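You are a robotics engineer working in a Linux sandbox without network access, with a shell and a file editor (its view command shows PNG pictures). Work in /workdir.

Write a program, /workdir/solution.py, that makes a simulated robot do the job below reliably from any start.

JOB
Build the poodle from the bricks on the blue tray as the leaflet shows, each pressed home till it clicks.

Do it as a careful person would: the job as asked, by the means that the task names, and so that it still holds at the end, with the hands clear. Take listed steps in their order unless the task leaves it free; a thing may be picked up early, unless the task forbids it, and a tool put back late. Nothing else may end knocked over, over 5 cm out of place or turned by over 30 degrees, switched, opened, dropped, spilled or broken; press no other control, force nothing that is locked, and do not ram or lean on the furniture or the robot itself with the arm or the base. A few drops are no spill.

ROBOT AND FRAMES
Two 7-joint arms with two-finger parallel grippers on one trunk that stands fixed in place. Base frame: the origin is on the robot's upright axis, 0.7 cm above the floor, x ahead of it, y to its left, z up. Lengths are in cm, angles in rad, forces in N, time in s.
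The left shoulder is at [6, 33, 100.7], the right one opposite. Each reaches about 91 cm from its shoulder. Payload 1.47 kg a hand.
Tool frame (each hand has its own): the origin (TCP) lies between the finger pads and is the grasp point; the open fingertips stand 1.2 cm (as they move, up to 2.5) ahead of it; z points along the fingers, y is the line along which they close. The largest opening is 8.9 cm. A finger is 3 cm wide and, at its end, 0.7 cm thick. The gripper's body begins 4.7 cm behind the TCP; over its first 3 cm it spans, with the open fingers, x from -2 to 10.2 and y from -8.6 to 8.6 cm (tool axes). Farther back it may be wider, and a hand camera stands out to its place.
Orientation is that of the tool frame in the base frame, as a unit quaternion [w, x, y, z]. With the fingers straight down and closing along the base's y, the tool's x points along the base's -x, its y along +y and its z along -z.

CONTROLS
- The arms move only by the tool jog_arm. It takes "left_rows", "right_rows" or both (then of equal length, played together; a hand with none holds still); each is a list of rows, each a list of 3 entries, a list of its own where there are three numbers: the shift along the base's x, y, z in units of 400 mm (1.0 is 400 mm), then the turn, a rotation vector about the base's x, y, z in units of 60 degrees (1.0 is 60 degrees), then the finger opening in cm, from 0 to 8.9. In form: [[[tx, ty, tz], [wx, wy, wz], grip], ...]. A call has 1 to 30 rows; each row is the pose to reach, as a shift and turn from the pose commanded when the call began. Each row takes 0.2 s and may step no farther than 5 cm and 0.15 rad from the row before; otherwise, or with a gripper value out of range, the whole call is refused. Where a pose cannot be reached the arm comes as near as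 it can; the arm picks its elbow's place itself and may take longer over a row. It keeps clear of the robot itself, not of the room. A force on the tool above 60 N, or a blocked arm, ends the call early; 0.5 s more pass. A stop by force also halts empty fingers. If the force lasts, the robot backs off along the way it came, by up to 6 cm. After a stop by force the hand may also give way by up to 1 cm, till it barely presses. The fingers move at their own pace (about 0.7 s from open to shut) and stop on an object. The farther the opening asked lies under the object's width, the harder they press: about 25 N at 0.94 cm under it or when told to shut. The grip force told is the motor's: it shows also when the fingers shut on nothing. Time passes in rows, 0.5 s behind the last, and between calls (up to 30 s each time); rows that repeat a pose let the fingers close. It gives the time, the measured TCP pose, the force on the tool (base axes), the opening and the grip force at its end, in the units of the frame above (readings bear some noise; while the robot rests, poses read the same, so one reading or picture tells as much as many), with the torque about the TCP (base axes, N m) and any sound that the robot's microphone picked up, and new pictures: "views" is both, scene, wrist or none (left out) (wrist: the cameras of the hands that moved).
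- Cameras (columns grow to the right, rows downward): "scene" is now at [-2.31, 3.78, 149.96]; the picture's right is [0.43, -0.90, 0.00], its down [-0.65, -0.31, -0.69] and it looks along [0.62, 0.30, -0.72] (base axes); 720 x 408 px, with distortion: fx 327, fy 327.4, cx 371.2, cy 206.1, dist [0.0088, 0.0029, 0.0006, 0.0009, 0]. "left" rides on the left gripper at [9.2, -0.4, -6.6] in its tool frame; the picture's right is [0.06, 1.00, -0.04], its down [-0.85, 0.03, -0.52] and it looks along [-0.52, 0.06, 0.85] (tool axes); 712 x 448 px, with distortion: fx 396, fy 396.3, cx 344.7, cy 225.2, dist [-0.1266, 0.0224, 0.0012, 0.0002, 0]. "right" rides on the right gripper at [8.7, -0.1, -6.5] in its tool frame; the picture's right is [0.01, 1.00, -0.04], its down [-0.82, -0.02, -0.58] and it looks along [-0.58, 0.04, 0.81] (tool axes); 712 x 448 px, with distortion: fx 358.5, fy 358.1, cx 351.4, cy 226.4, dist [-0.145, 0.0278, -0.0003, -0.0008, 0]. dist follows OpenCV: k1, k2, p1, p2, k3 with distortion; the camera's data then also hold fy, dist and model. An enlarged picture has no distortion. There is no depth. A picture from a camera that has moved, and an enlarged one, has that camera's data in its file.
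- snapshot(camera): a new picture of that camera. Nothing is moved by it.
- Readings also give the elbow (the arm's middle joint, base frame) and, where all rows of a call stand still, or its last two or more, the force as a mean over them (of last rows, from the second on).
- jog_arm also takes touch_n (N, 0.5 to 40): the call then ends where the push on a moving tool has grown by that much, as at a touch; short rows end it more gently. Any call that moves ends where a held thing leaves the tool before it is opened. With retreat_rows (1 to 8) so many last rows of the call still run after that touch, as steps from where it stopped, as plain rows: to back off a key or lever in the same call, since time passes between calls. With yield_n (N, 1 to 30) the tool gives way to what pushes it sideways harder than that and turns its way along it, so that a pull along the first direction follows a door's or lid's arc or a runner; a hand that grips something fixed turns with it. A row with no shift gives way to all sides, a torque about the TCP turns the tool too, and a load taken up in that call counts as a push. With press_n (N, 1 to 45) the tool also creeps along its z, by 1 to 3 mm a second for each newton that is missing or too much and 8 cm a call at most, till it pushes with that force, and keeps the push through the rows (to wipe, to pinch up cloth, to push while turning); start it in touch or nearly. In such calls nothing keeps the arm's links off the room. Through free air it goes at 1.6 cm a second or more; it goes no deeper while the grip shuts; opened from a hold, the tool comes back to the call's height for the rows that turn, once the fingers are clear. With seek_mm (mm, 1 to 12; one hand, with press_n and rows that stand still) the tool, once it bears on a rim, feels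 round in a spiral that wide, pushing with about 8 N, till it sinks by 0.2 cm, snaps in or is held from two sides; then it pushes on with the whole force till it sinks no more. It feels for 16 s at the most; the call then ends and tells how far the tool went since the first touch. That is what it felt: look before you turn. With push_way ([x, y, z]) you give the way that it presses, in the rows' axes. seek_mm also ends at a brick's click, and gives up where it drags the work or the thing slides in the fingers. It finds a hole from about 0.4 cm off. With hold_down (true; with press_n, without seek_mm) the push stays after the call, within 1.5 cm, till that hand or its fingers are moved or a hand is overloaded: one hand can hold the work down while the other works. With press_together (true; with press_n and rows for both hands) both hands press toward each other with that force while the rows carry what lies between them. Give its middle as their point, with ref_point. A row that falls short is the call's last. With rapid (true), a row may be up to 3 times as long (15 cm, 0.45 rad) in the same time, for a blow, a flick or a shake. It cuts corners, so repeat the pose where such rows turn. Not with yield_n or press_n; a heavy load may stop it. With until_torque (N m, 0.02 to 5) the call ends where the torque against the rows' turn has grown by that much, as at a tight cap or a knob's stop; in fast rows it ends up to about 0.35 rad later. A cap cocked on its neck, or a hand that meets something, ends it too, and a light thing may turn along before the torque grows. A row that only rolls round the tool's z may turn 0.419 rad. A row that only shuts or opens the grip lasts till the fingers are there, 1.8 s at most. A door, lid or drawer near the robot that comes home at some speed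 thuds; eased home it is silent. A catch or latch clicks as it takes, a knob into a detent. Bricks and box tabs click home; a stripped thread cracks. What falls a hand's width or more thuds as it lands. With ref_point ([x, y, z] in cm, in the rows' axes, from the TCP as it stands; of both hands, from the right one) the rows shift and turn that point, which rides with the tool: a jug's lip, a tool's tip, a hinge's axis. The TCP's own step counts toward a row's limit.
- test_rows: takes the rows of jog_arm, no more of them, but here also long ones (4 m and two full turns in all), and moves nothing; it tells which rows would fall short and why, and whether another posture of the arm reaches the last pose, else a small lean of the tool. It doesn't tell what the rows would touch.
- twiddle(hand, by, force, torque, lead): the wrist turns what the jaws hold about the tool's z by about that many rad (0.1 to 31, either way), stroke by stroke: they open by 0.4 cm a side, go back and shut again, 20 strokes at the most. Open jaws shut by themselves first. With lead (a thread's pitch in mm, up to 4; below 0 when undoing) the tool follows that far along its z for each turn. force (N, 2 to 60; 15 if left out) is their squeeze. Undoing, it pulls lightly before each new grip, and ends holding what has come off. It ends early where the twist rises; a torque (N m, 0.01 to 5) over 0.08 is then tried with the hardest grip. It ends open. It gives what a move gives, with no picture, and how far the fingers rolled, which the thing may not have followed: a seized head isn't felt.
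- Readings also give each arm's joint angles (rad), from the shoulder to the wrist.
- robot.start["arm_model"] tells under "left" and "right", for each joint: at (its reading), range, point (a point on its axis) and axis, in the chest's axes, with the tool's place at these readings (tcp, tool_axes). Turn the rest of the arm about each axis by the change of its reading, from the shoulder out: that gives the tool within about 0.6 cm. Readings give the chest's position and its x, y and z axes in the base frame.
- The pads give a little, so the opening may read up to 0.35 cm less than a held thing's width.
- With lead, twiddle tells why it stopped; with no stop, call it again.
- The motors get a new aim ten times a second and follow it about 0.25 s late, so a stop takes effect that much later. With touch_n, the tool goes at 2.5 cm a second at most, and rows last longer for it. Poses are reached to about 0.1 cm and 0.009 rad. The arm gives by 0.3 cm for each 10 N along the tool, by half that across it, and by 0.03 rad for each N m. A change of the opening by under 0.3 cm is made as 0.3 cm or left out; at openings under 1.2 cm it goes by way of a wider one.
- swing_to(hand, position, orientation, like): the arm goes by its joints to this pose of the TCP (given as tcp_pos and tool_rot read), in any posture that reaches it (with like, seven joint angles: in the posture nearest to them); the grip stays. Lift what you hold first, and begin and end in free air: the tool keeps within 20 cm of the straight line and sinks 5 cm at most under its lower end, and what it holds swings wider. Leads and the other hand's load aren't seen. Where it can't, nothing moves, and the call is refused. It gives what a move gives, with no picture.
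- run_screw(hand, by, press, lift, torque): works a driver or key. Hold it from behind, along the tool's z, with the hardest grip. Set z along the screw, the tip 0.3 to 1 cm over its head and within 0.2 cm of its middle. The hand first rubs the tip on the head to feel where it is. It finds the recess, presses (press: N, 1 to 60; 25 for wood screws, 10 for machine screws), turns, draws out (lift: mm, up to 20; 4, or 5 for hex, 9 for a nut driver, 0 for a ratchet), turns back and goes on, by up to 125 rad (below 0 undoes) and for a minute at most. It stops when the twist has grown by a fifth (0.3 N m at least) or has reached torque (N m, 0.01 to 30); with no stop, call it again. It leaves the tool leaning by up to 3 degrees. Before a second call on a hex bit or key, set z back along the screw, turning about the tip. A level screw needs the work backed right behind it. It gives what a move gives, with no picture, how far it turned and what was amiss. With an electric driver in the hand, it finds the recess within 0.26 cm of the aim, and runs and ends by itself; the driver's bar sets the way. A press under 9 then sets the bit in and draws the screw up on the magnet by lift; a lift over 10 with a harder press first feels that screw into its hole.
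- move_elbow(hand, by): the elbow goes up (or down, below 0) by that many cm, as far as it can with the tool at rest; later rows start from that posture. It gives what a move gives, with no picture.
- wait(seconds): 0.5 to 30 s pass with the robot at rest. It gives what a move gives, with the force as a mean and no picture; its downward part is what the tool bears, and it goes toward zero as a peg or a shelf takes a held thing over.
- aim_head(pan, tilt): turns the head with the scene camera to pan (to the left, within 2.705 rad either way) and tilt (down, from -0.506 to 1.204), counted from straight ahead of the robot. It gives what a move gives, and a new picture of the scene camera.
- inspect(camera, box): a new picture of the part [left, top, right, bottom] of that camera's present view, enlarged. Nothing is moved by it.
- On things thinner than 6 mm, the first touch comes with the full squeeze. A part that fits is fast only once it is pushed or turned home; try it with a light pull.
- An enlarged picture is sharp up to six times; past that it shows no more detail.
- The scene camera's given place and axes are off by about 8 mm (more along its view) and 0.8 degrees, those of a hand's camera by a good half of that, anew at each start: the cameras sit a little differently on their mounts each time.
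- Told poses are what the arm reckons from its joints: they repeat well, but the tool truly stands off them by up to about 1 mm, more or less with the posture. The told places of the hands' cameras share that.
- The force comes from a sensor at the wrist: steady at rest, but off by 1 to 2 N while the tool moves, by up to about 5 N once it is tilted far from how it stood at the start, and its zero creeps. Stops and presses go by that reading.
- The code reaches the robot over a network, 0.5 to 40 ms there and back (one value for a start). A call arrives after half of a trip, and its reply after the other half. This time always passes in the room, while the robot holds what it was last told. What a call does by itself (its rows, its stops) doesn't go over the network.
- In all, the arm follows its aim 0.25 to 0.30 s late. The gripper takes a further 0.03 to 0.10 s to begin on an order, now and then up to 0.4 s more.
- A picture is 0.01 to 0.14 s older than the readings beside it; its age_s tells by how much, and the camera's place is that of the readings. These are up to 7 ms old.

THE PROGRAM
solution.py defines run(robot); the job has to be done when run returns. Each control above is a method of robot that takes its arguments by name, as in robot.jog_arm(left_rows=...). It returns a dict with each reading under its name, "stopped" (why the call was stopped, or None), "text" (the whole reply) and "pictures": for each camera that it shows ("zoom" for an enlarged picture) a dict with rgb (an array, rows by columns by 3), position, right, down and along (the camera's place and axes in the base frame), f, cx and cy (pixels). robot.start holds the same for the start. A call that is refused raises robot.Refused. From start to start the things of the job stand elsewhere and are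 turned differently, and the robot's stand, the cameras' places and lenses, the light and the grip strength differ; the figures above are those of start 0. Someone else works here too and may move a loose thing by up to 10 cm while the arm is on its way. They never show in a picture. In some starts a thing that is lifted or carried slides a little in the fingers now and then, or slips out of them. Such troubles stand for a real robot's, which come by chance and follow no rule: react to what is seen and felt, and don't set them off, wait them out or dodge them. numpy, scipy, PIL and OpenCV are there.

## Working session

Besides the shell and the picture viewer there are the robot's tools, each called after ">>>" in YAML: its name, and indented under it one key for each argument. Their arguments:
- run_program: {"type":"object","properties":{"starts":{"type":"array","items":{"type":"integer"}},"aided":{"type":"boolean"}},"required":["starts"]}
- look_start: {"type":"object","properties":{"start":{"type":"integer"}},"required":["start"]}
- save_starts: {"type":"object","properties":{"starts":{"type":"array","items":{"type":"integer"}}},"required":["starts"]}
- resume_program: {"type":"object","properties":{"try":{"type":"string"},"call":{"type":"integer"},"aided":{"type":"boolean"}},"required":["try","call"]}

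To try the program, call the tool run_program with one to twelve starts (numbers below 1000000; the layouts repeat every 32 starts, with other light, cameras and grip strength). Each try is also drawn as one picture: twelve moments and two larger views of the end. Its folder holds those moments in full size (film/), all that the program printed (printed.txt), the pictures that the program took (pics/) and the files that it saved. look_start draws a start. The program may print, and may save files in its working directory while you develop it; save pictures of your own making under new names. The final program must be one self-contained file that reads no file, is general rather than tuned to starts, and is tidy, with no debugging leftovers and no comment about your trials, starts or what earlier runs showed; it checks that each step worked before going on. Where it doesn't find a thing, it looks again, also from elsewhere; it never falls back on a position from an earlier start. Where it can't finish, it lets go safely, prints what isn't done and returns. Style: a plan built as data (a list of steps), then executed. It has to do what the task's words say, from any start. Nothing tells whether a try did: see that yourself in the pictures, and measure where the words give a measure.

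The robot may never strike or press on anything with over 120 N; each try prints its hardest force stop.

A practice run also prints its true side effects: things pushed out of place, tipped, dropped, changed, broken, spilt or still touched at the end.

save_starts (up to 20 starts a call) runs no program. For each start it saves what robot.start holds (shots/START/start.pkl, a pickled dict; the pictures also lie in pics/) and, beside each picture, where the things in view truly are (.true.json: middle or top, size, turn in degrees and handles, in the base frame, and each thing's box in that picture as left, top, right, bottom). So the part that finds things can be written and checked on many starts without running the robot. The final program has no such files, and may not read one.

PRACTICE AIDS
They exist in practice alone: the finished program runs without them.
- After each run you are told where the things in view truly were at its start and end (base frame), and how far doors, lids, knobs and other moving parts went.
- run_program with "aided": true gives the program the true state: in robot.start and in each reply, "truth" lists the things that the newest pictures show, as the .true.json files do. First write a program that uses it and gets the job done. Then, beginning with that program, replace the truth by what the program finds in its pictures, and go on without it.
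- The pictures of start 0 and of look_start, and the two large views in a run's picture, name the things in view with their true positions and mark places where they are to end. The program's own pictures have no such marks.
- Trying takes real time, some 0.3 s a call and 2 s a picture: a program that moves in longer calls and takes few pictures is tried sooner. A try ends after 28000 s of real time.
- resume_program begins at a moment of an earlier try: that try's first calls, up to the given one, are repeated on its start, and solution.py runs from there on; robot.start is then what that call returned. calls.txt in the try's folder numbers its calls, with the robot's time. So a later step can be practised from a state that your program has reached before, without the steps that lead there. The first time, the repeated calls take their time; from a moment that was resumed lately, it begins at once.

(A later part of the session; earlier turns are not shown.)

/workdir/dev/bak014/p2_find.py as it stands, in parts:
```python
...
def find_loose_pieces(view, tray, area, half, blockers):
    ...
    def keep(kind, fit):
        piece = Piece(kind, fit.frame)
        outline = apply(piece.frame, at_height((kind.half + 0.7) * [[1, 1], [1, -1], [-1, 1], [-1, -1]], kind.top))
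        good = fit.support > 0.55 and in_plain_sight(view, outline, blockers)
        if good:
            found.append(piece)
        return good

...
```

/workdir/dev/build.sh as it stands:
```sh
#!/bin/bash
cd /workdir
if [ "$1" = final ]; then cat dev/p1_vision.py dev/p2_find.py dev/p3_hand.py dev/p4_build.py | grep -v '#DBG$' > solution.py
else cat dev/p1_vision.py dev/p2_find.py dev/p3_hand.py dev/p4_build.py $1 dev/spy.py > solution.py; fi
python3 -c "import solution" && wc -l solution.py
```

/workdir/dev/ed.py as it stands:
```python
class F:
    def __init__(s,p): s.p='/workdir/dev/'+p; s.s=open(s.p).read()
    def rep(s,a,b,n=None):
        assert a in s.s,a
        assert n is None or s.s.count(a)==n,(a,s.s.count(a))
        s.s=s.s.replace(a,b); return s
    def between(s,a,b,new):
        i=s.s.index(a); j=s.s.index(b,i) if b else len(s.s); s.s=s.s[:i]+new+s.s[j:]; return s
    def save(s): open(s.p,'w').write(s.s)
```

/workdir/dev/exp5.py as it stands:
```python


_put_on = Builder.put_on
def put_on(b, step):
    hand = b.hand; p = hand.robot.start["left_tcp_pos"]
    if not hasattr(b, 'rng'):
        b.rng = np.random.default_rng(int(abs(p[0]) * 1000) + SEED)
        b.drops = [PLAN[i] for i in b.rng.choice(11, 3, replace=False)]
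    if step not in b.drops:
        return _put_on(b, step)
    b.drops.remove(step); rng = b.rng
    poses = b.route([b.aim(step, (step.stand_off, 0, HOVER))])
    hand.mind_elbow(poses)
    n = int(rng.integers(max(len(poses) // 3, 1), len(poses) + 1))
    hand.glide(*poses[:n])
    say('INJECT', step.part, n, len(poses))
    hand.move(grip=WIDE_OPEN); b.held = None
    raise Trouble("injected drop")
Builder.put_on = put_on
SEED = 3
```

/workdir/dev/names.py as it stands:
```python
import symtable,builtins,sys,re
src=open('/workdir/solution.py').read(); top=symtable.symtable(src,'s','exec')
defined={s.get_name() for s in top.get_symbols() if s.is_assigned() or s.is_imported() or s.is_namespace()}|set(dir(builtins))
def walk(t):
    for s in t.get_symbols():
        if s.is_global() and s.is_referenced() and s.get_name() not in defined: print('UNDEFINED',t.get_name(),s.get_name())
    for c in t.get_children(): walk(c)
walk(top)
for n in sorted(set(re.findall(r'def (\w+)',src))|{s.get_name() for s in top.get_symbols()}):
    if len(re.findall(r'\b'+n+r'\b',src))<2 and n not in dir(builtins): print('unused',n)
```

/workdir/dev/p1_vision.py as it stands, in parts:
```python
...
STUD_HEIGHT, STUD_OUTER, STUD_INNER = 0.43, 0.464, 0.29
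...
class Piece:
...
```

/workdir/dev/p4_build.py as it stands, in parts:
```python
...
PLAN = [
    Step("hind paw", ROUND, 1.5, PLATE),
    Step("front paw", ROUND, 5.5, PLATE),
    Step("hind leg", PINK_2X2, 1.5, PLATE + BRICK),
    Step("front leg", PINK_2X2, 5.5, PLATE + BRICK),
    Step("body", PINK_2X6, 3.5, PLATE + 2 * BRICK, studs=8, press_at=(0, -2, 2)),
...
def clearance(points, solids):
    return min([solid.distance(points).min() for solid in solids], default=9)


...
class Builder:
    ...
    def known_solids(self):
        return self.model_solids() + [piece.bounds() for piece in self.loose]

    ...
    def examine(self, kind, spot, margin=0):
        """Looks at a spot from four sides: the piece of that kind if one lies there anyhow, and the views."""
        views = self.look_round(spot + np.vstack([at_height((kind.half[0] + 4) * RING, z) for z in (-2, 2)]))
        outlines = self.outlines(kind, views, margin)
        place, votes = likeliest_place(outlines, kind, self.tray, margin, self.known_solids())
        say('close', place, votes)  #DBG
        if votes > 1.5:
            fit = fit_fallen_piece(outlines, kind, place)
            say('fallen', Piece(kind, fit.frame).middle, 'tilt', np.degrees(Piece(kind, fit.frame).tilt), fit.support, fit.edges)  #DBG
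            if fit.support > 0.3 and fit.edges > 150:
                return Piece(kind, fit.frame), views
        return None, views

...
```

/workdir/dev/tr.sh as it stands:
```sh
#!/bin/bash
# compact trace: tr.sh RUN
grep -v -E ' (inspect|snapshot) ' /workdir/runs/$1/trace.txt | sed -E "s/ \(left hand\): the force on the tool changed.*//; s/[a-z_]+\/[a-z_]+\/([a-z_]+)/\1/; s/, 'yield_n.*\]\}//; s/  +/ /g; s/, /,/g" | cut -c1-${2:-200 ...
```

```bash
cd /workdir; mkdir -p dev/bak053; cp dev/p[1-4]_*.py dev/bak053; grep -c leant runs/05[23]_*/trace.txt; dev/tr.sh 053_start366 200 | sed -n '/INJECT collar/,/INJECT hind/p' | grep -E '# (INJECT|coarse|close|fallen|grasp|TROUBLE|set down|scan)' | sed -E 's/ (brick|plate|tile)//g; s/,9[01]\.[0-9]\]/]/g' | head -48
```

```text
runs/052_start352/trace.txt:0
runs/052_start355/trace.txt:0
runs/052_start361/trace.txt:0
runs/052_start381/trace.txt:0
runs/053_start355/trace.txt:0
runs/053_start361/trace.txt:0
runs/053_start366/trace.txt:0
 # INJECT collar [-14.06,-19.01,-0.4,0.0,0.0,174.4] [41.791,31.192,90.392]
 # scan [('white round',[39.9,-0.0]),('white round',[47.2,-2.1]),('black 1x2',[56.9,9.6])]
 # scan [('pink 2x6',[63.6,10.1]),('pink 2x2',[62.1,-0.8])]
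 # scan [('pink 2x3',[69.8,29.9]),('white 2x3',[67.0,19.5]),('white round',[63.6,31.9])]
 # scan [('white round',[58.4,31.7]),('black 1x2',[56.9,9.7])]
 # scan [('pink 2x2',[55.0,-1.2]),('white round',[47.3,-2.1]),('black 1x2',[56.9,9.6])]
 # scan [('pink 2x6',[63.7,10.1]),('pink 2x2',[55.0,-1.3]),('pink 2x2',[62.1,-0.9]),('white 2x3',[67.0,19.5]),('black 1x2',[56.9,9.5])]
 # scan [('pink 2x6',[63.6,10.3]),('pink 2x2',[62.1,-0.7]),('pink 2x2',[55.0,-1.1]),('white round',[47.3,-2.1]),('black 1x2',[56.9,9.6])]
 # scan [('pink 2x6',[63.7,10.2]),('pink 2x3',[69.8,30.0]),('white 2x3',[67.0,19.6]),('white round',[63.7,32.0]),('white round',[58.4,31.7]),('bl
 # coarse teal 2x2 [62.44,30.867,92.992] 0
 # close [63.131,31.927,93.592] 2.0989999771118164
 # fallen [63.584,31.888,92.073] tilt 162.966 0.342 234
 # grasp [-0.15,0.0,-1.67,-0.0,-164.3,-0.0] cost 11.205 twist -0.115 over -9.293
 # set down [58.033,20.147,93.104] lean [-0.948,-0.557,-0.0] twist -1.341 tilt 1.768 0.0
 # scan [('white round',[58.5,31.8]),('black 1x2',[57.3,9.5])]
 # scan [('pink 2x3',[69.8,30.0]),('white 2x3',[67.1,19.6])]
 # scan [('pink 2x6',[63.7,10.2]),('pink 2x2',[62.1,-0.8])]
 # scan [('white round',[39.9,0.0]),('white round',[47.3,-2.0]),('black 1x2',[57.3,9.6])]
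 # scan [('pink 2x2',[55.0,-1.1]),('white round',[47.3,-2.0]),('black 1x2',[56.9,9.7])]
 # scan [('pink 2x6',[63.8,10.2]),('pink 2x2',[55.0,-1.2]),('pink 2x2',[62.1,-0.8]),('white 2x3',[67.0,19.6]),('black 1x2',[57.0,9.6])]
 # scan [('pink 2x6',[63.8,10.2]),('pink 2x3',[69.9,30.1]),('white 2x3',[67.1,19.7]),('white round',[58.5,31.8]),('black 1x2',[57.0,9.6])]
 # scan [('pink 2x6',[63.7,10.2]),('pink 2x2',[55.0,-1.2]),('pink 2x2',[62.1,-0.7]),('white round',[47.3,-2.1]),('black 1x2',[56.9,9.6])]
 # coarse teal 2x2 [58.037,18.789,92.992] 0
 # close [58.525,19.075,93.592] 3.4170000553131104
 # fallen [58.424,18.958,93.179] tilt 90.959 0.26 508
 # coarse teal 2x2 [41.43,30.375,91.192] 3.0
 # close [42.121,31.434,91.192] 2.9730000495910645
 # fallen [41.883,31.249,90.968] tilt 0.894 0.634 924
 # grasp [0.16,0.0,-2.83,-0.6,-0.6] cost 0.261 twist 2.335 over -30.595
 # set down [49.779,30.133,93.409] lean [0.008,-0.007,0.0] twist 0.838 tilt 0.0 0.0
 # scan [('white round',[58.5,31.7]),('teal 2x2',[49.8,30.0]),('black 1x2',[57.0,9.6])]
 # scan [('black 1x2',[56.8,9.6])]
 # grasp [0.0,0.0,-2.56,0.0,0.0] cost 0.157 twist -0.374 over -12.323
 # INJECT nose [-16.74,-19.11,-0.4,-0.0,-0.0,-171.6] [42.371,33.812,90.392]
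 # scan [('white round',[40.0,-0.0]),('white round',[47.3,-2.0])]
 # scan [('pink 2x6',[63.7,10.2]),('pink 2x2',[62.1,-0.8])]
 # scan [('pink 2x3',[69.8,30.0]),('white 2x3',[67.1,19.5])]
 # scan [('white round',[58.5,31.7]),('teal 2x2',[49.8,30.0])]
 # scan [('pink 2x2',[55.1,-1.2]),('white round',[47.4,-2.1]),('teal 2x2',[49.8,30.1])]
 # scan [('pink 2x6',[63.8,10.2]),('pink 2x2',[55.1,-1.2]),('pink 2x2',[62.2,-0.8]),('white 2x3',[67.1,19.6])]
 # scan [('pink 2x6',[63.7,10.3]),('pink 2x2',[62.1,-0.7]),('pink 2x2',[55.0,-1.1]),('white round',[47.3,-2.1])]
 # scan [('pink 2x6',[63.9,10.2]),('pink 2x3',[69.9,30.1]),('white 2x3',[67.1,19.7]),('white round',[58.5,31.8])]
 # coarse white round [58.525,19.075,92.392] 0
 # close [58.912,18.973,92.392] 3.7070000171661377
 # fallen [58.715,19.219,92.365] tilt 89.77 0.593 680
 # grasp [1.51,-0.0,-2.61,47.0,-52.0,-74.5] cost 2.288 twist 1.687 over -20.677
 # set down [58.229,19.837,93.327] lean [-0.952,-0.552,-0.0] twist -1.336 tilt 0.028 0.0
 # scan [('white round',[58.5,31.7]),('white round',[59.2,18.4]),('teal 2x2',[49.8,30.0])]
```

```bash
cd /workdir/dev; python3 - <<'E'
from ed import F
F('p4_build.py').rep('''            if fit.support > 0.3 and fit.edges > 150:
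                return Piece(kind, fit.frame), views
''','''            piece = Piece(kind, fit.frame)
            if fit.support > 0.3 and fit.edges > 150 and clearance(piece.middle, self.known_solids()) > -STUD_HEIGHT:
                return piece, views
''',1).save()
F('exp5.py').rep('SEED = 3','SEED = 4').rep("b.drops = [PLAN[i] for i in b.rng.choice(11, 3, replace=False)]","b.drops = [PLAN[i] for i in b.rng.choice(11, 2, replace=False)]").save()
E
cd ..; dev/build.sh dev/exp5.py; python3 dev/names.py
```

```text
1733 solution.py
UNDEFINED top self
UNDEFINED say SPY
UNDEFINED run SPY
unused __getattr__
unused _sys
```

>>> run_program:
  starts: [364,370,373,376,379,382]
  aided: true

```text
start 364: the program ran to its end; ended at 779 s after 538 calls; force stops 0; side effects: none; picture: runs/054_start364/film.png
truly, at the start (base frame, cm): white round brick middle [65.3, 42.0, 90.7], turned -57.0 degrees; white round brick middle [53.2, 3.1, 90.7], turned -79.0 degrees; pink two-by-two brick middle [67.8, 8.0, 90.7], turned -53.0 degrees; pink two-by-two brick middle [62.0, 1.5, 90.7], turned 43.0 degrees; pink two-by-six brick middle [69.6, 17.5, 90.7], turned -17.0 degrees; white two-by-three brick middle [74.3, 29.8, 90.7], turned 58.0 degrees; white round brick middle [60.5, 39.7, 90.7], turned 99.0 degrees; teal two-by-two building plate middle [69.7, 3.2, 90.1], turned -149.0 degrees; pink two-by-three brick middle [72.6, 38.1, 90.7], turned -120.0 degrees; black one-by-two building tile middle [51.8, 41.4, 89.9], turned -85.0 degrees; white round brick middle [45.6, 5.3, 90.7], turned -80.0 degrees; red ring middle [60.2, -14.8, 99.5], turned -49.0 degrees; orange ring middle [60.2, -14.8, 97.5], turned -49.0 degrees; yellow ring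 middle [60.2, -14.8, 95.5], turned -49.0 degrees; green ring middle [60.2, -14.8, 93.4], turned -49.0 degrees; blue ring middle [60.2, -14.8, 91.4], turned -49.0 degrees
truly, at the end (base frame, cm): white round brick middle [53.7, 24.7, 97.1], turned 82.0 degrees; white round brick middle [53.7, 24.7, 91.4], turned -98.0 degrees; pink two-by-two brick middle [52.8, 18.3, 93.3], turned -98.0 degrees; pink two-by-two brick middle [53.7, 24.7, 93.3], turned 82.0 degrees; pink two-by-six brick middle [53.3, 21.5, 95.2], turned 82.0 degrees; white two-by-three brick middle [52.9, 19.1, 97.1], turned 82.0 degrees; white round brick middle [52.8, 18.3, 91.4], turned 173.0 degrees; teal two-by-two building plate middle [52.8, 18.4, 98.4], turned 172.0 degrees; pink two-by-three brick middle [52.7, 17.6, 99.7], turned -98.0 degrees; black one-by-two building tile middle [52.5, 16.0, 100.8], turned -7.0 degrees; white round brick middle [52.8, 18.4, 101.6], turned -8.0 degrees; green base plate middle [53.1, 19.9, 90.1], turned -98.0 degrees; blue play tray middle [61.8, 19.5, 89.7], turned -98.0 degrees; red ring middle [60.2, -14.8, 99.5], turned -49.0 degrees; orange ring middle [60.2, -14.8, 97.5], turned -49.0 degrees; yellow ring middle [60.2, -14.8, 95.5], turned -49.0 degrees
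truly, parts that move: top drawer slides from 0 (shut) to 400 (open) mm: 0 at the start, 0 to 0 on the way, 0 at the end
collar: injected drop
collar: stopped in row 1 (left hand): the held thing left the tool; the commanded pose is now the measured one
head: injected drop
All pieces are in place.

start 370: the program ran to its end; ended at 690 s after 509 calls; force stops 0; side effects: none; picture: runs/054_start370/film.png
truly, at the start (base frame, cm): white round brick middle [57.1, 35.7, 92.5], turned 70.0 degrees; white round brick middle [45.9, -2.3, 92.5], turned 71.0 degrees; pink two-by-two brick middle [61.4, 6.4, 92.5], turned 173.0 degrees; pink two-by-two brick middle [53.9, 1.8, 92.5], turned 39.0 degrees; pink two-by-six brick middle [59.5, 14.7, 92.5], turned -1.0 degrees; white two-by-three brick middle [62.8, 32.2, 92.5], turned -153.0 degrees; white round brick middle [48.5, 38.2, 92.5], turned 80.0 degrees; teal two-by-two building plate middle [61.9, -0.9, 91.9], turned 67.0 degrees; pink two-by-three brick middle [60.9, 25.0, 92.5], turned 1.0 degrees; black one-by-two building tile middle [40.6, 36.0, 91.7], turned -65.0 degrees; white round brick middle [37.2, -1.6, 92.5], turned -168.0 degrees; green base plate middle [43.9, 15.5, 91.9], turned -94.0 degrees; red ring middle [47.7, -25.8, 101.6], turned -116.0 degrees; orange ring middle [47.7, -25.8, 99.5], turned -116.0 degrees; blue play tray middle [51.9, 15.2, 91.5], turned -93.0 degrees; yellow ring middle [47.7, -25.8, 97.4], turned -116.0 degrees
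truly, at the end (base frame, cm): white round brick middle [42.8, 14.0, 93.2], turned -4.0 degrees; white round brick middle [43.3, 20.4, 93.2], turned 86.0 degrees; pink two-by-two brick middle [43.3, 20.4, 95.1], turned 176.0 degrees; pink two-by-two brick middle [42.8, 14.0, 95.1], turned 86.0 degrees; pink two-by-six brick middle [43.0, 17.2, 97.0], turned 86.0 degrees; white two-by-three brick middle [42.9, 14.8, 98.9], turned -94.0 degrees; white round brick middle [43.3, 20.4, 98.9], turned -94.0 degrees; teal two-by-two building plate middle [42.8, 14.0, 100.2], turned 86.0 degrees; pink two-by-three brick middle [42.7, 13.2, 101.5], turned 86.0 degrees; black one-by-two building tile middle [42.6, 11.6, 102.5], turned -4.0 degrees; white round brick middle [42.8, 14.0, 103.4], turned -94.0 degrees; red ring middle [47.7, -25.8, 101.6], turned -116.0 degrees; orange ring middle [47.7, -25.8, 99.5], turned -116.0 degrees; yellow ring middle [47.7, -25.8, 97.4], turned -116.0 degrees; green ring middle [47.5, -25.8, 95.3], turned -117.0 degrees; green base plate middle [42.9, 15.6, 91.9], turned -94.0 degrees
truly, parts that move: top drawer slides from 0 (shut) to 400 (open) mm: 0 at the start, 0 to 0 on the way, 0 at the end
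front leg: injected drop
body: injected drop
collar: the piece does not go home
head: a joint came undone and is pressed again
All pieces are in place.

start 373: the program ran to its end; ended at 443 s after 342 calls; force stops 0; side effects: none; picture: runs/054_start373/film.png
truly, at the start (base frame, cm): white round brick middle [49.9, 53.3, 91.8], turned -58.0 degrees; white round brick middle [49.2, 16.3, 91.8], turned -26.0 degrees; pink two-by-two brick middle [58.6, 17.8, 91.8], turned -114.0 degrees; pink two-by-six brick middle [58.4, 36.0, 91.8], turned -31.0 degrees; white two-by-three brick middle [58.2, 54.2, 91.8], turned 170.0 degrees; white round brick middle [40.6, 51.0, 91.8], turned -14.0 degrees; teal two-by-two building plate middle [63.0, 20.8, 91.2], turned -145.0 degrees; pink two-by-three brick middle [59.0, 48.0, 91.8], turned 106.0 degrees; black one-by-two building tile middle [34.4, 50.2, 91.0], turned 145.0 degrees; white round brick middle [42.9, 12.4, 91.8], turned -48.0 degrees; green base plate middle [43.8, 31.5, 91.2], turned -77.0 degrees; blue play tray middle [51.6, 33.5, 90.9], turned -76.0 degrees; domino box middle [42.1, 34.9, 77.7], turned -76.0 degrees
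truly, at the end (base frame, cm): white round brick middle [43.9, 30.0, 92.5], turned 15.0 degrees; white round brick middle [42.3, 36.2, 92.5], turned 15.0 degrees; pink two-by-two brick middle [42.3, 36.2, 94.4], turned 105.0 degrees; pink two-by-two brick middle [43.9, 30.0, 94.4], turned 15.0 degrees; pink two-by-six brick middle [43.1, 33.1, 96.3], turned -75.0 degrees; white two-by-three brick middle [43.7, 30.8, 98.2], turned 105.0 degrees; white round brick middle [42.3, 36.2, 98.2], turned -75.0 degrees; teal two-by-two building plate middle [43.9, 30.0, 99.5], turned -165.0 degrees; pink two-by-three brick middle [44.1, 29.3, 100.8], turned 105.0 degrees; black one-by-two building tile middle [44.5, 27.7, 101.9], turned -165.0 degrees; white round brick middle [43.9, 30.0, 102.7], turned 15.0 degrees; green base plate middle [43.5, 31.6, 91.2], turned -75.0 degrees; blue play tray middle [51.6, 33.6, 90.9], turned -76.0 degrees
truly, parts that move: top drawer slides from 0 (shut) to 400 (open) mm: 63.4 at the start, 63.4 to 63.4 on the way, 63.4 at the end
front leg: injected drop
tail: injected drop
All pieces are in place.

start 376: the program ran to its end; ended at 416 s after 312 calls; force stops 0; side effects: none; picture: runs/054_start376/film.png
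truly, at the start (base frame, cm): white round brick middle [62.7, 28.1, 91.0], turned 37.0 degrees; white round brick middle [50.0, -7.3, 91.0], turned -35.0 degrees; pink two-by-two brick middle [64.1, -4.6, 91.0], turned 165.0 degrees; pink two-by-two brick middle [58.1, -6.9, 91.0], turned 129.0 degrees; pink two-by-six brick middle [66.6, 7.8, 91.0], turned 93.0 degrees; white two-by-three brick middle [68.1, 20.0, 91.0], turned 153.0 degrees; white round brick middle [56.8, 28.5, 91.0], turned 102.0 degrees; teal two-by-two building plate middle [62.7, -10.9, 90.3], turned 149.0 degrees; pink two-by-three brick middle [69.7, 26.3, 91.0], turned 73.0 degrees; black one-by-two building tile middle [50.4, 32.6, 90.1], turned -91.0 degrees; white round brick middle [43.1, -5.4, 91.0], turned 166.0 degrees; red ring middle [47.2, -23.9, 100.3], turned -63.0 degrees; orange ring middle [47.2, -23.9, 98.1], turned -63.0 degrees; yellow ring middle [47.2, -23.9, 96.0], turned -63.0 degrees; green ring middle [47.2, -23.9, 93.9], turned -63.0 degrees; blue ring middle [47.2, -23.9, 91.7], turned -63.0 degrees
truly, at the end (base frame, cm): white round brick middle [49.6, 9.1, 101.8], turned 169.0 degrees; white round brick middle [49.7, 9.1, 91.6], turned -11.0 degrees; pink two-by-two brick middle [49.7, 9.1, 93.5], turned 169.0 degrees; pink two-by-two brick middle [50.9, 15.4, 93.5], turned 169.0 degrees; pink two-by-six brick middle [50.3, 12.3, 95.4], turned 79.0 degrees; white two-by-three brick middle [49.8, 9.9, 97.4], turned 79.0 degrees; white round brick middle [50.9, 15.4, 97.4], turned 169.0 degrees; teal two-by-two building plate middle [49.6, 9.1, 98.6], turned -101.0 degrees; pink two-by-three brick middle [49.5, 8.4, 99.9], turned -101.0 degrees; black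 one-by-two building tile middle [49.2, 6.8, 101.0], turned -11.0 degrees; white round brick middle [50.9, 15.4, 91.6], turned 169.0 degrees; red ring middle [47.2, -23.9, 100.3], turned -63.0 degrees; orange ring middle [47.2, -23.9, 98.1], turned -63.0 degrees; yellow ring middle [47.2, -23.9, 96.0], turned -63.0 degrees; green ring middle [47.2, -23.9, 93.9], turned -63.0 degrees; green base plate middle [50.0, 10.7, 90.3], turned -101.0 degrees
truly, parts that move: top drawer slides from 0 (shut) to 400 (open) mm: 48.2 at the start, 48.2 to 48.2 on the way, 48.2 at the end
body: injected drop
collar: injected drop
All pieces are in place.

start 379: the program ran to its end; ended at 488 s after 361 calls; force stops 0; side effects: none; picture: runs/054_start379/film.png
truly, at the start (base frame, cm): white round brick middle [46.9, 58.1, 91.0], turned 76.0 degrees; white round brick middle [47.8, 16.3, 91.0], turned 105.0 degrees; pink two-by-two brick middle [58.6, 26.1, 91.0], turned 65.0 degrees; pink two-by-two brick middle [53.0, 21.7, 91.0], turned -113.0 degrees; pink two-by-six brick middle [60.9, 34.2, 91.0], turned 180.0 degrees; white two-by-three brick middle [56.0, 47.8, 91.0], turned 27.0 degrees; white round brick middle [41.3, 55.3, 91.0], turned -30.0 degrees; teal two-by-two building plate middle [63.0, 18.2, 90.3], turned 156.0 degrees; pink two-by-three brick middle [52.9, 56.2, 91.0], turned 13.0 degrees; black one-by-two building tile middle [33.5, 52.6, 90.1], turned 97.0 degrees; white round brick middle [38.9, 16.1, 91.0], turned 165.0 degrees; red ring middle [58.9, -6.4, 100.2], turned -47.0 degrees; orange ring middle [58.9, -6.4, 98.1], turned -47.0 degrees; yellow ring middle [58.9, -6.4, 95.9], turned -47.0 degrees; green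 ring middle [59.0, -6.3, 93.8], turned -48.0 degrees; blue ring middle [59.0, -6.3, 91.7], turned -48.0 degrees
truly, at the end (base frame, cm): white round brick middle [41.6, 31.7, 101.9], turned -169.0 degrees; white round brick middle [40.4, 38.0, 91.6], turned 101.0 degrees; pink two-by-two brick middle [40.4, 38.0, 93.5], turned 101.0 degrees; pink two-by-two brick middle [41.6, 31.7, 93.5], turned -169.0 degrees; pink two-by-six brick middle [41.0, 34.8, 95.4], turned 101.0 degrees; white two-by-three brick middle [41.4, 32.5, 97.4], turned 101.0 degrees; white round brick middle [40.3, 38.0, 97.4], turned 101.0 degrees; teal two-by-two building plate middle [41.6, 31.7, 98.6], turned -169.0 degrees; pink two-by-three brick middle [41.8, 30.9, 99.9], turned 101.0 degrees; black one-by-two building tile middle [42.1, 29.3, 101.0], turned 11.0 degrees; white round brick middle [41.6, 31.7, 91.6], turned -169.0 degrees; green base plate middle [41.3, 33.3, 90.3], turned -79.0 degrees; blue play tray middle [49.4, 34.4, 90.0], turned -79.0 degrees; red ring middle [58.9, -6.4, 100.2], turned -47.0 degrees; orange ring middle [58.9, -6.4, 98.1], turned -47.0 degrees; yellow ring middle [58.9, -6.4, 95.9], turned -47.0 degrees
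truly, parts that move: top drawer slides from 0 (shut) to 400 (open) mm: 0 at the start, 0 to 0 on the way, 0 at the end
front paw: injected drop
hind leg: injected drop
All pieces are in place.

start 382: the program ran to its end; ended at 525 s after 393 calls; force stops 0; side effects: none; picture: runs/054_start382/film.png
truly, at the start (base frame, cm): white round brick middle [65.2, 27.0, 91.1], turned 44.0 degrees; white round brick middle [45.6, -6.6, 91.1], turned 13.0 degrees; pink two-by-two brick middle [64.7, -1.9, 91.1], turned 122.0 degrees; pink two-by-two brick middle [55.6, -9.2, 91.1], turned -141.0 degrees; pink two-by-six brick middle [65.1, 7.3, 91.1], turned -108.0 degrees; white two-by-three brick middle [71.1, 24.7, 91.1], turned 18.0 degrees; white round brick middle [58.3, 31.9, 91.1], turned 135.0 degrees; teal two-by-two building plate middle [62.3, -9.1, 90.5], turned -132.0 degrees; pink two-by-three brick middle [68.0, 16.7, 91.1], turned 66.0 degrees; black one-by-two building tile middle [49.8, 31.9, 90.2], turned -110.0 degrees; white round brick middle [38.9, -5.1, 91.1], turned -35.0 degrees; green base plate middle [48.7, 10.7, 90.5], turned -104.0 degrees; red ring middle [51.2, -29.2, 99.8], turned -67.0 degrees; orange ring middle [51.2, -29.2, 97.8], turned -67.0 degrees; yellow ring middle [51.2, -29.2, 95.8], turned -67.0 degrees; blue play tray middle [56.6, 8.9, 90.1], turned -104.0 degrees
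truly, at the end (base frame, cm): white round brick middle [48.0, 9.0, 91.7], turned 166.0 degrees; white round brick middle [49.5, 15.2, 91.7], turned -14.0 degrees; pink two-by-two brick middle [47.9, 9.0, 93.7], turned 76.0 degrees; pink two-by-two brick middle [49.5, 15.2, 93.7], turned -104.0 degrees; pink two-by-six brick middle [48.7, 12.1, 95.6], turned -104.0 degrees; white two-by-three brick middle [48.1, 9.8, 97.5], turned 75.0 degrees; white round brick middle [49.5, 15.2, 97.5], turned -104.0 degrees; teal two-by-two building plate middle [47.9, 9.0, 98.8], turned 166.0 degrees; pink two-by-three brick middle [47.7, 8.3, 100.1], turned 76.0 degrees; black one-by-two building tile middle [47.3, 6.7, 101.1], turned 166.0 degrees; white round brick middle [47.9, 9.0, 102.0], turned 76.0 degrees; red ring middle [51.2, -29.2, 99.8], turned -67.0 degrees; orange ring middle [51.2, -29.2, 97.8], turned -67.0 degrees; yellow ring middle [51.2, -29.2, 95.8], turned -67.0 degrees; green ring middle [51.2, -29.2, 93.7], turned -67.0 degrees; green base plate middle [48.4, 10.6, 90.5], turned -104.0 degrees
truly, parts that move: top drawer slides from 0 (shut) to 400 (open) mm: 0 at the start, 0 to 0 on the way, 0 at the end
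hind paw: the white round brick is no longer where it was
hind paw: injected drop
collar: injected drop
All pieces are in place.
```

```bash
cd /workdir; for r in runs/054_*; do echo $r clicks $(grep -o "heard: [a-z, ]*" $r/trace.txt | grep -o click | wc -l) pops $(grep -c "heard: .*pop" $r/trace.txt) leant $(grep -c leant $r/trace.txt); done; dev/tr.sh 054_start370 125 | sed -n '/===== collar/,/===== topknot/p' | grep -E '=====|heard|seated|tamped|pressed|# touch |TROUBLE|lifted|fallen|# held|# grasp' | head -60
```

```text
runs/054_start364 clicks 11 pops 0 leant 0
runs/054_start370 clicks 12 pops 1 leant 0
runs/054_start373 clicks 11 pops 0 leant 0
runs/054_start376 clicks 11 pops 0 leant 0
runs/054_start379 clicks 11 pops 0 leant 0
runs/054_start382 clicks 11 pops 0 leant 0
 # ===== collar
 # grasp [0.0,0.0,-2.56,0.0,0.0,0.0] cost 0.033 twist 1.174 over -3.14
 # held [-0.0,0.03,-2.67,0.0,-0.4,-0.3] change [0.03,0.03,0.0,-0.1,-0.6,-0.2] 0.692
 # held [-0.01,0.03,-2.67,0.1,-0.4,-0.2] change [-0.0,0.0,0.0,0.1,0.0,0.1] 0.703
 # touch [0.005,0.021,0.415]
 # pressed [-0.015,-0.029,0.405]
 # lifted False [43.56,15.72,91.32,0.1,-0.1,-94.3] 0.904
 # held [-0.02,0.03,-2.66,0.0,-0.5,-0.2] change [-0.01,0.0,0.01,-0.0,-0.0,-0.0] 0.72
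 # held [-0.02,0.03,-2.66,0.0,-0.4,-0.3] change [-0.0,-0.0,0.0,-0.0,0.1,-0.0] 0.698
 # touch [0.046,0.066,0.404]
 # pressed [0.047,-0.013,0.384]
 # lifted False [43.49,15.63,91.3,0.1,-0.1,-94.4] 0.918
 # held [-0.02,0.03,-2.66,0.0,-0.4,-0.3] change [0.0,0.0,0.0,-0.0,-0.0,-0.0] 0.725
 # held [-0.02,0.03,-2.66,0.0,-0.4,-0.2] change [-0.0,0.0,-0.0,0.0,0.0,0.0] 0.692
 # touch [0.073,-0.016,0.421]
 # pressed [0.014,0.015,0.421]
 # lifted False [43.48,15.65,91.31,0.1,-0.1,-94.6] 0.894
 # held [-0.02,0.03,-2.66,0.1,-0.4,-0.2] change [-0.0,0.0,0.0,0.0,-0.0,0.0] 0.67
 # held [-0.02,0.03,-2.66,0.0,-0.5,-0.2] change [0.0,-0.0,-0.0,-0.0,-0.0,0.0] 0.692
 # touch [-0.025,-0.108,0.41]
 # pressed [0.038,-0.041,0.41]
 # lifted False [43.43,15.7,91.3,0.1,-0.1,-94.7] 0.896
 # held [-0.03,0.03,-2.64,0.0,-0.4,-0.2] change [-0.02,0.0,0.02,-0.0,0.0,-0.0] 0.698
 # held [-0.01,0.03,-2.66,-0.0,-0.5,-0.2] change [0.02,-0.0,-0.02,-0.0,-0.0,-0.1] 0.698
 # touch [0.054,0.076,0.41]
 # pressed [-0.021,-0.02,0.4]
 # lifted False [43.37,15.65,91.32,0.1,-0.1,-94.8] 0.9
 # held [-0.03,0.03,-2.65,0.1,-0.4,-0.1] change [-0.01,0.0,0.01,0.1,0.0,0.1] 0.703
 # held [-0.02,0.03,-2.65,-0.1,-0.4,-0.3] change [0.01,-0.0,-0.01,-0.2,0.0,-0.1] 0.692
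 # touch [0.086,-0.131,0.442]
 # pressed [0.035,-0.032,0.431]
 # lifted False [43.35,15.66,91.32,0.1,-0.0,-94.8] 0.915
 # held [-0.03,0.03,-2.64,-0.0,-0.5,-0.2] change [-0.01,0.0,0.01,0.1,-0.0,0.1] 0.67
 # held [-0.02,0.03,-2.66,-0.1,-0.4,-0.3] change [0.02,-0.0,-0.02,-0.1,0.0,-0.2] 0.692
 # touch [-0.075,0.072,0.389]
 # pressed [-0.0,0.05,0.39]
 # lifted False [43.32,15.68,91.31,0.1,-0.0,-94.8] 0.907
 # held [-0.04,0.03,-2.64,-0.0,-0.4,-0.2] change [-0.02,0.0,0.02,0.1,0.0,0.1] 0.687
 # held [-0.02,0.03,-2.65,-0.2,-0.5,-0.3] change [0.02,-0.0,-0.02,-0.1,-0.1,-0.1] 0.703
 # touch [0.144,-0.016,0.413]
 # pressed [-0.008,-0.037,0.413]
 # lifted False [43.36,15.7,91.3,0.1,-0.1,-94.8] 0.903
 # held [0.0,0.03,-2.67,0.0,-0.5,-0.2] change [0.02,0.0,-0.02,0.2,-0.1,0.1] 0.703
 # held [-0.02,0.03,-2.66,-0.0,-0.5,-0.2] change [-0.02,-0.0,0.01,-0.0,0.1,0.0] 0.703
 # touch [-0.038,-0.191,0.408]
 # pressed [-0.018,-0.042,0.408]
 # lifted False [43.3,15.71,91.31,0.1,-0.1,-94.8] 0.891
 # seated [0.17,0.01,0.41,-0.4,0.5,-0.2] 0.956 0.472
 # tamped [-0.006,0.032,0.374] {'click': 0,'pop': 0}
 # seated [0.18,0.0,0.42,-0.3,0.4,0.1] 0.942 0.482
 # tamped [-0.004,0.066,0.373] {'click': 0,'pop': 0}
 # seated [0.19,-0.02,0.41,-0.3,0.4,0.3] 0.933 0.477
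 # TROUBLE the piece does not go home
 # ===== collar
 # fallen [42.98,13.709,100.592] tilt 0.335 0.798 882
 # grasp [-0.0,-0.0,-2.83,0.3,0.3,90.0] cost 0.05 twist 1.435 over -20.158
 # lifted False [43.16,15.49,91.3,0.1,-0.1,-94.9] 0.903
 # grasp [0.0,0.0,-2.56,0.0,0.0,0.0] cost 0.003 twist 1.334 over -17.208
 # held [0.1,0.03,-2.64,0.2,-0.4,-0.3] change [0.04,0.03,-0.03,0.1,-0.5,-0.1] 0.703
 # held [0.1,0.03,-2.64,0.2,-0.5,-0.3] change [-0.0,0.0,0.0,-0.0,-0.1,0.0] 0.709
```

```bash
cd /workdir; dev/tr.sh 054_start370 125 | sed -n '/does not go home/,/===== topknot/p' | grep -E '=====|heard|seated|tamped|pressed|# touch '; python3 - <<'E'
import glob,re,collections
c=collections.defaultdict(collections.Counter)
for t in glob.glob('/workdir/runs/0*/trace.txt'):
    if int(t.split('/')[-2][:3])<14: continue
    k=0
    for l in open(t):
        if '=====' in l: cur=l.split('===== ')[1].strip(); k=0
        if '# pressed' in l: k+=1
        if '# seated' in l and k: c[cur][k]+=1; k=0
for s,v in c.items(): print(s,sorted(v.items()))
E
```

```text
 # ===== collar
 # touch [0.01,0.008,0.269]
418 561.4 push_down {'press_n': 13.6 d=[-0.12,0.06,0.0] g=0.0 p [43.04,14.0,102.24] F [1.5,0.5,12.7] w 3.17 ['heard: click']
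 # pressed [-0.01,0.008,-0.061]
 # seated [-0.01,-0.0,0.03,-0.2,0.3,-0.1] 0.929 0.047
 # ===== head
 # touch [0.02,0.033,0.284]
438 588.2 push_down {'press_n': 13.6 d=[-0.11,0.06,0.0] g=0.0 p [42.96,13.2,103.5] F [-2.2,-1.1,15.5] w 3.17 ['heard: click']
439 589.7 push_down {'press_n': 2 d=[0.12,-0.06,0.0] g=0.0 p [42.95,13.17,103.52] F [0.1,0.1,2.9] w 3.17 ['heard: pop']
 # pressed [0.05,-0.007,-0.016]
 # seated [0.02,-0.01,0.02,0.6,0.7,-0.1] 0.93 0.086
445 597.0 tamp {'touch_n': 3} d=[0.01,-0.02,-2.51] g=0.0 p [43.07,14.07,105.08] F [-0.3,0.1,0.3] w 0.0 ['heard: click',"stopp
 # tamped [0.024,0.03,-0.019] {'click': 2,'pop': 1}
 # tamped [0.009,-0.006,-0.04] {'click': 2,'pop': 1}
 # tamped [-0.055,0.024,-0.026] {'click': 2,'pop': 1}
 # ===== topknot
hind paw [(1, 90)]
front paw [(1, 88), (2, 1)]
hind leg [(1, 78), (2, 5), (3, 4), (4, 2)]
front leg [(1, 78), (2, 6), (3, 3), (4, 2)]
body [(1, 82), (2, 4)]
tail [(1, 83)]
chest [(1, 72), (2, 11), (4, 1)]
collar [(1, 66), (2, 5), (3, 2), (4, 5), (6, 1), (9, 1)]
head [(1, 68), (2, 10), (3, 1)]
topknot [(1, 77)]
nose [(1, 69), (2, 2), (9, 2)]
```

```bash
cd /workdir; dev/build.sh final; python3 dev/names.py; grep -nE 'say\(|DBG|truth|open\(|pickle' solution.py; awk 'length>120{print FILENAME": "FNR}' solution.py; grep -n '#' solution.py | grep -v '# --'; mkdir -p dev/bak055; cp dev/p[1-4]_*.py solution.py dev/bak055; md5sum solution.py; diff runs/034_start317/solution.py solution.py | grep '^>'
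```

```text
1661 solution.py
UNDEFINED top self
unused run
422:# log(red / green) and log(blue / green), less those of the tray in the same picture
cc23bb79a5bc3cf07db83908a4165e81  solution.py
>     def spots(self, height, step):
>         """Where the lines of sight through every step-th pixel of an enlarged picture come down to that height."""
>         pixels = np.stack(np.meshgrid(*(np.arange(0, size, step) for size in self.size)), -1)
>         rays = at_height((pixels - self.centre) / self.focal, 1) @ self.frame[:3, :3].T
>         return self.eye + rays * (height - self.eye[2]) / np.minimum(rays[..., 2:], -0.01)
> 
> def runs_on(kind, frame, studs):
>     """Whether the piece's pattern of studs runs on beyond it, as that of a part of a longer brick does."""
>     grown = replace(kind, columns=kind.columns + 2, rows=kind.rows + 2)
>     gaps = apply(frame, at_height(grown.studs, 0))[:, None, :2] - studs
>     return (np.linalg.norm(gaps, axis=2) < 0.25).sum() >= len(kind.studs) + 2
> 
> 
>                 if complete and score > 0.4 and not runs_on(kind, frame, studs):
>     def __init__(self, view, kind, tray, margin, known):
>         beyond = tray.distance(view.spots(tray.frame[2, 3] + TRAY_RIM_HEIGHT / 2, self.SHRINK))
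>         usable = (beyond < margin) & ~self.cover(*(solid.corners(0.5) for solid in view.blockers))
>         on_tray = usable & (beyond < 0)
>         tray_colour = np.median(image[on_tray] if on_tray.any() else image[0], 0)
>         match = (names == kind.colour) | (on_tray & (names == "white") & (image.max(2) > OVEREXPOSED))
> def likeliest_place(outlines, kind, tray, margin, ruled_out):
>     """The lowest point over the tray and its margin, outside these solids, on which the views agree best; its votes."""
>     xy = np.stack(np.meshgrid(*(np.arange(-h, h, 0.4) for h in tray.half + margin)), -1)
>     @property
>     def clicked(self):
>         """Whether more joints were heard to click shut than to pop open."""
>         return self.sounds["click"] > self.sounds["pop"]
> 
>         self.sounds.update({sound: str(reading.get("heard")).count(sound) for sound in ("click", "pop")})
> WALL_BEYOND_TRAY, COUNTER_ROUND_TRAY = 4.2, 3.0
>     @property
>     def over_tray(self):
>         return replace(self.tray, low=-1, high=20)
> 
>     def stands_on_tray(self, piece):
>         return self.stands(piece) and self.over_tray.distance(piece.position) < 0
> 
>     def outlines(self, kind, views, margin):
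>         return [Outline(view, kind, self.tray, margin, self.model() + self.loose) for view in views]
>     def examine(self, kind, spot, margin=0):
>         outlines = self.outlines(kind, views, margin)
>         place, votes = likeliest_place(outlines, kind, self.tray, margin, self.known_solids())
>             piece = Piece(kind, fit.frame)
>             if fit.support > 0.3 and fit.edges > 150 and clearance(piece.middle, self.known_solids()) > -STUD_HEIGHT:
>                 return piece, views
>         """A piece that the survey missed, sought by its colour on the tray and on the white counter round it."""
>         for margin in [0] * 3 if kind.colour == "white" else [0, COUNTER_ROUND_TRAY] * 3:
>             spot, _ = likeliest_place(self.outlines(kind, views, margin), kind, self.tray, margin,
>                                       ruled_out + [self.over_tray] * (margin > 0))
>             piece, closer = self.examine(kind, spot, margin)
>             if self.stands_on_tray(fallen):
>         counter = Solid(self.tray.frame, 2 * self.tray.half, -5, min(piece.hull[:, 2].min() - self.floor, 0))
>         return self.best_grasp(rescue_grasps(piece), self.obstacles(piece) + [floor, counter], tilt_left)
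>         near = {other for other in self.loose if clearance(other.hull, [piece.bounds()]) < 3}
>         for other in sorted({piece, *near}, key=lambda loose: np.linalg.norm(loose.middle - piece.middle)):
>             if grasp.cost < NO_ROOM and self.stands_on_tray(grasp.piece):
>             if not hand.clicked:
>         """After the pop of a joint that came undone, presses on the newest piece and over each paw till it clicks."""
>         hand, paws = self.hand, [(paw.column, TAMP_PER_STUD[-1] * paw.studs) for paw in PLAN[:2]]
>         for per_stud in (PUSH_PER_STUD[-1], *TAMP_PER_STUD) if hand.sounds["pop"] else ():
>             for column, force in [(step.column + step.press_at[0], per_stud * step.studs), *paws]:
>                 self.tamp(self.built, column, force)
>             if hand.clicked:
>                 break
>         if not hand.clicked:
>             print(f"{step.part}: the piece looks home, but a click is missing")
>         hand.sounds.clear()
>     print(f"Not done: {', '.join(step.part for step in to_do)}." if to_do else "All pieces are in place.")
```

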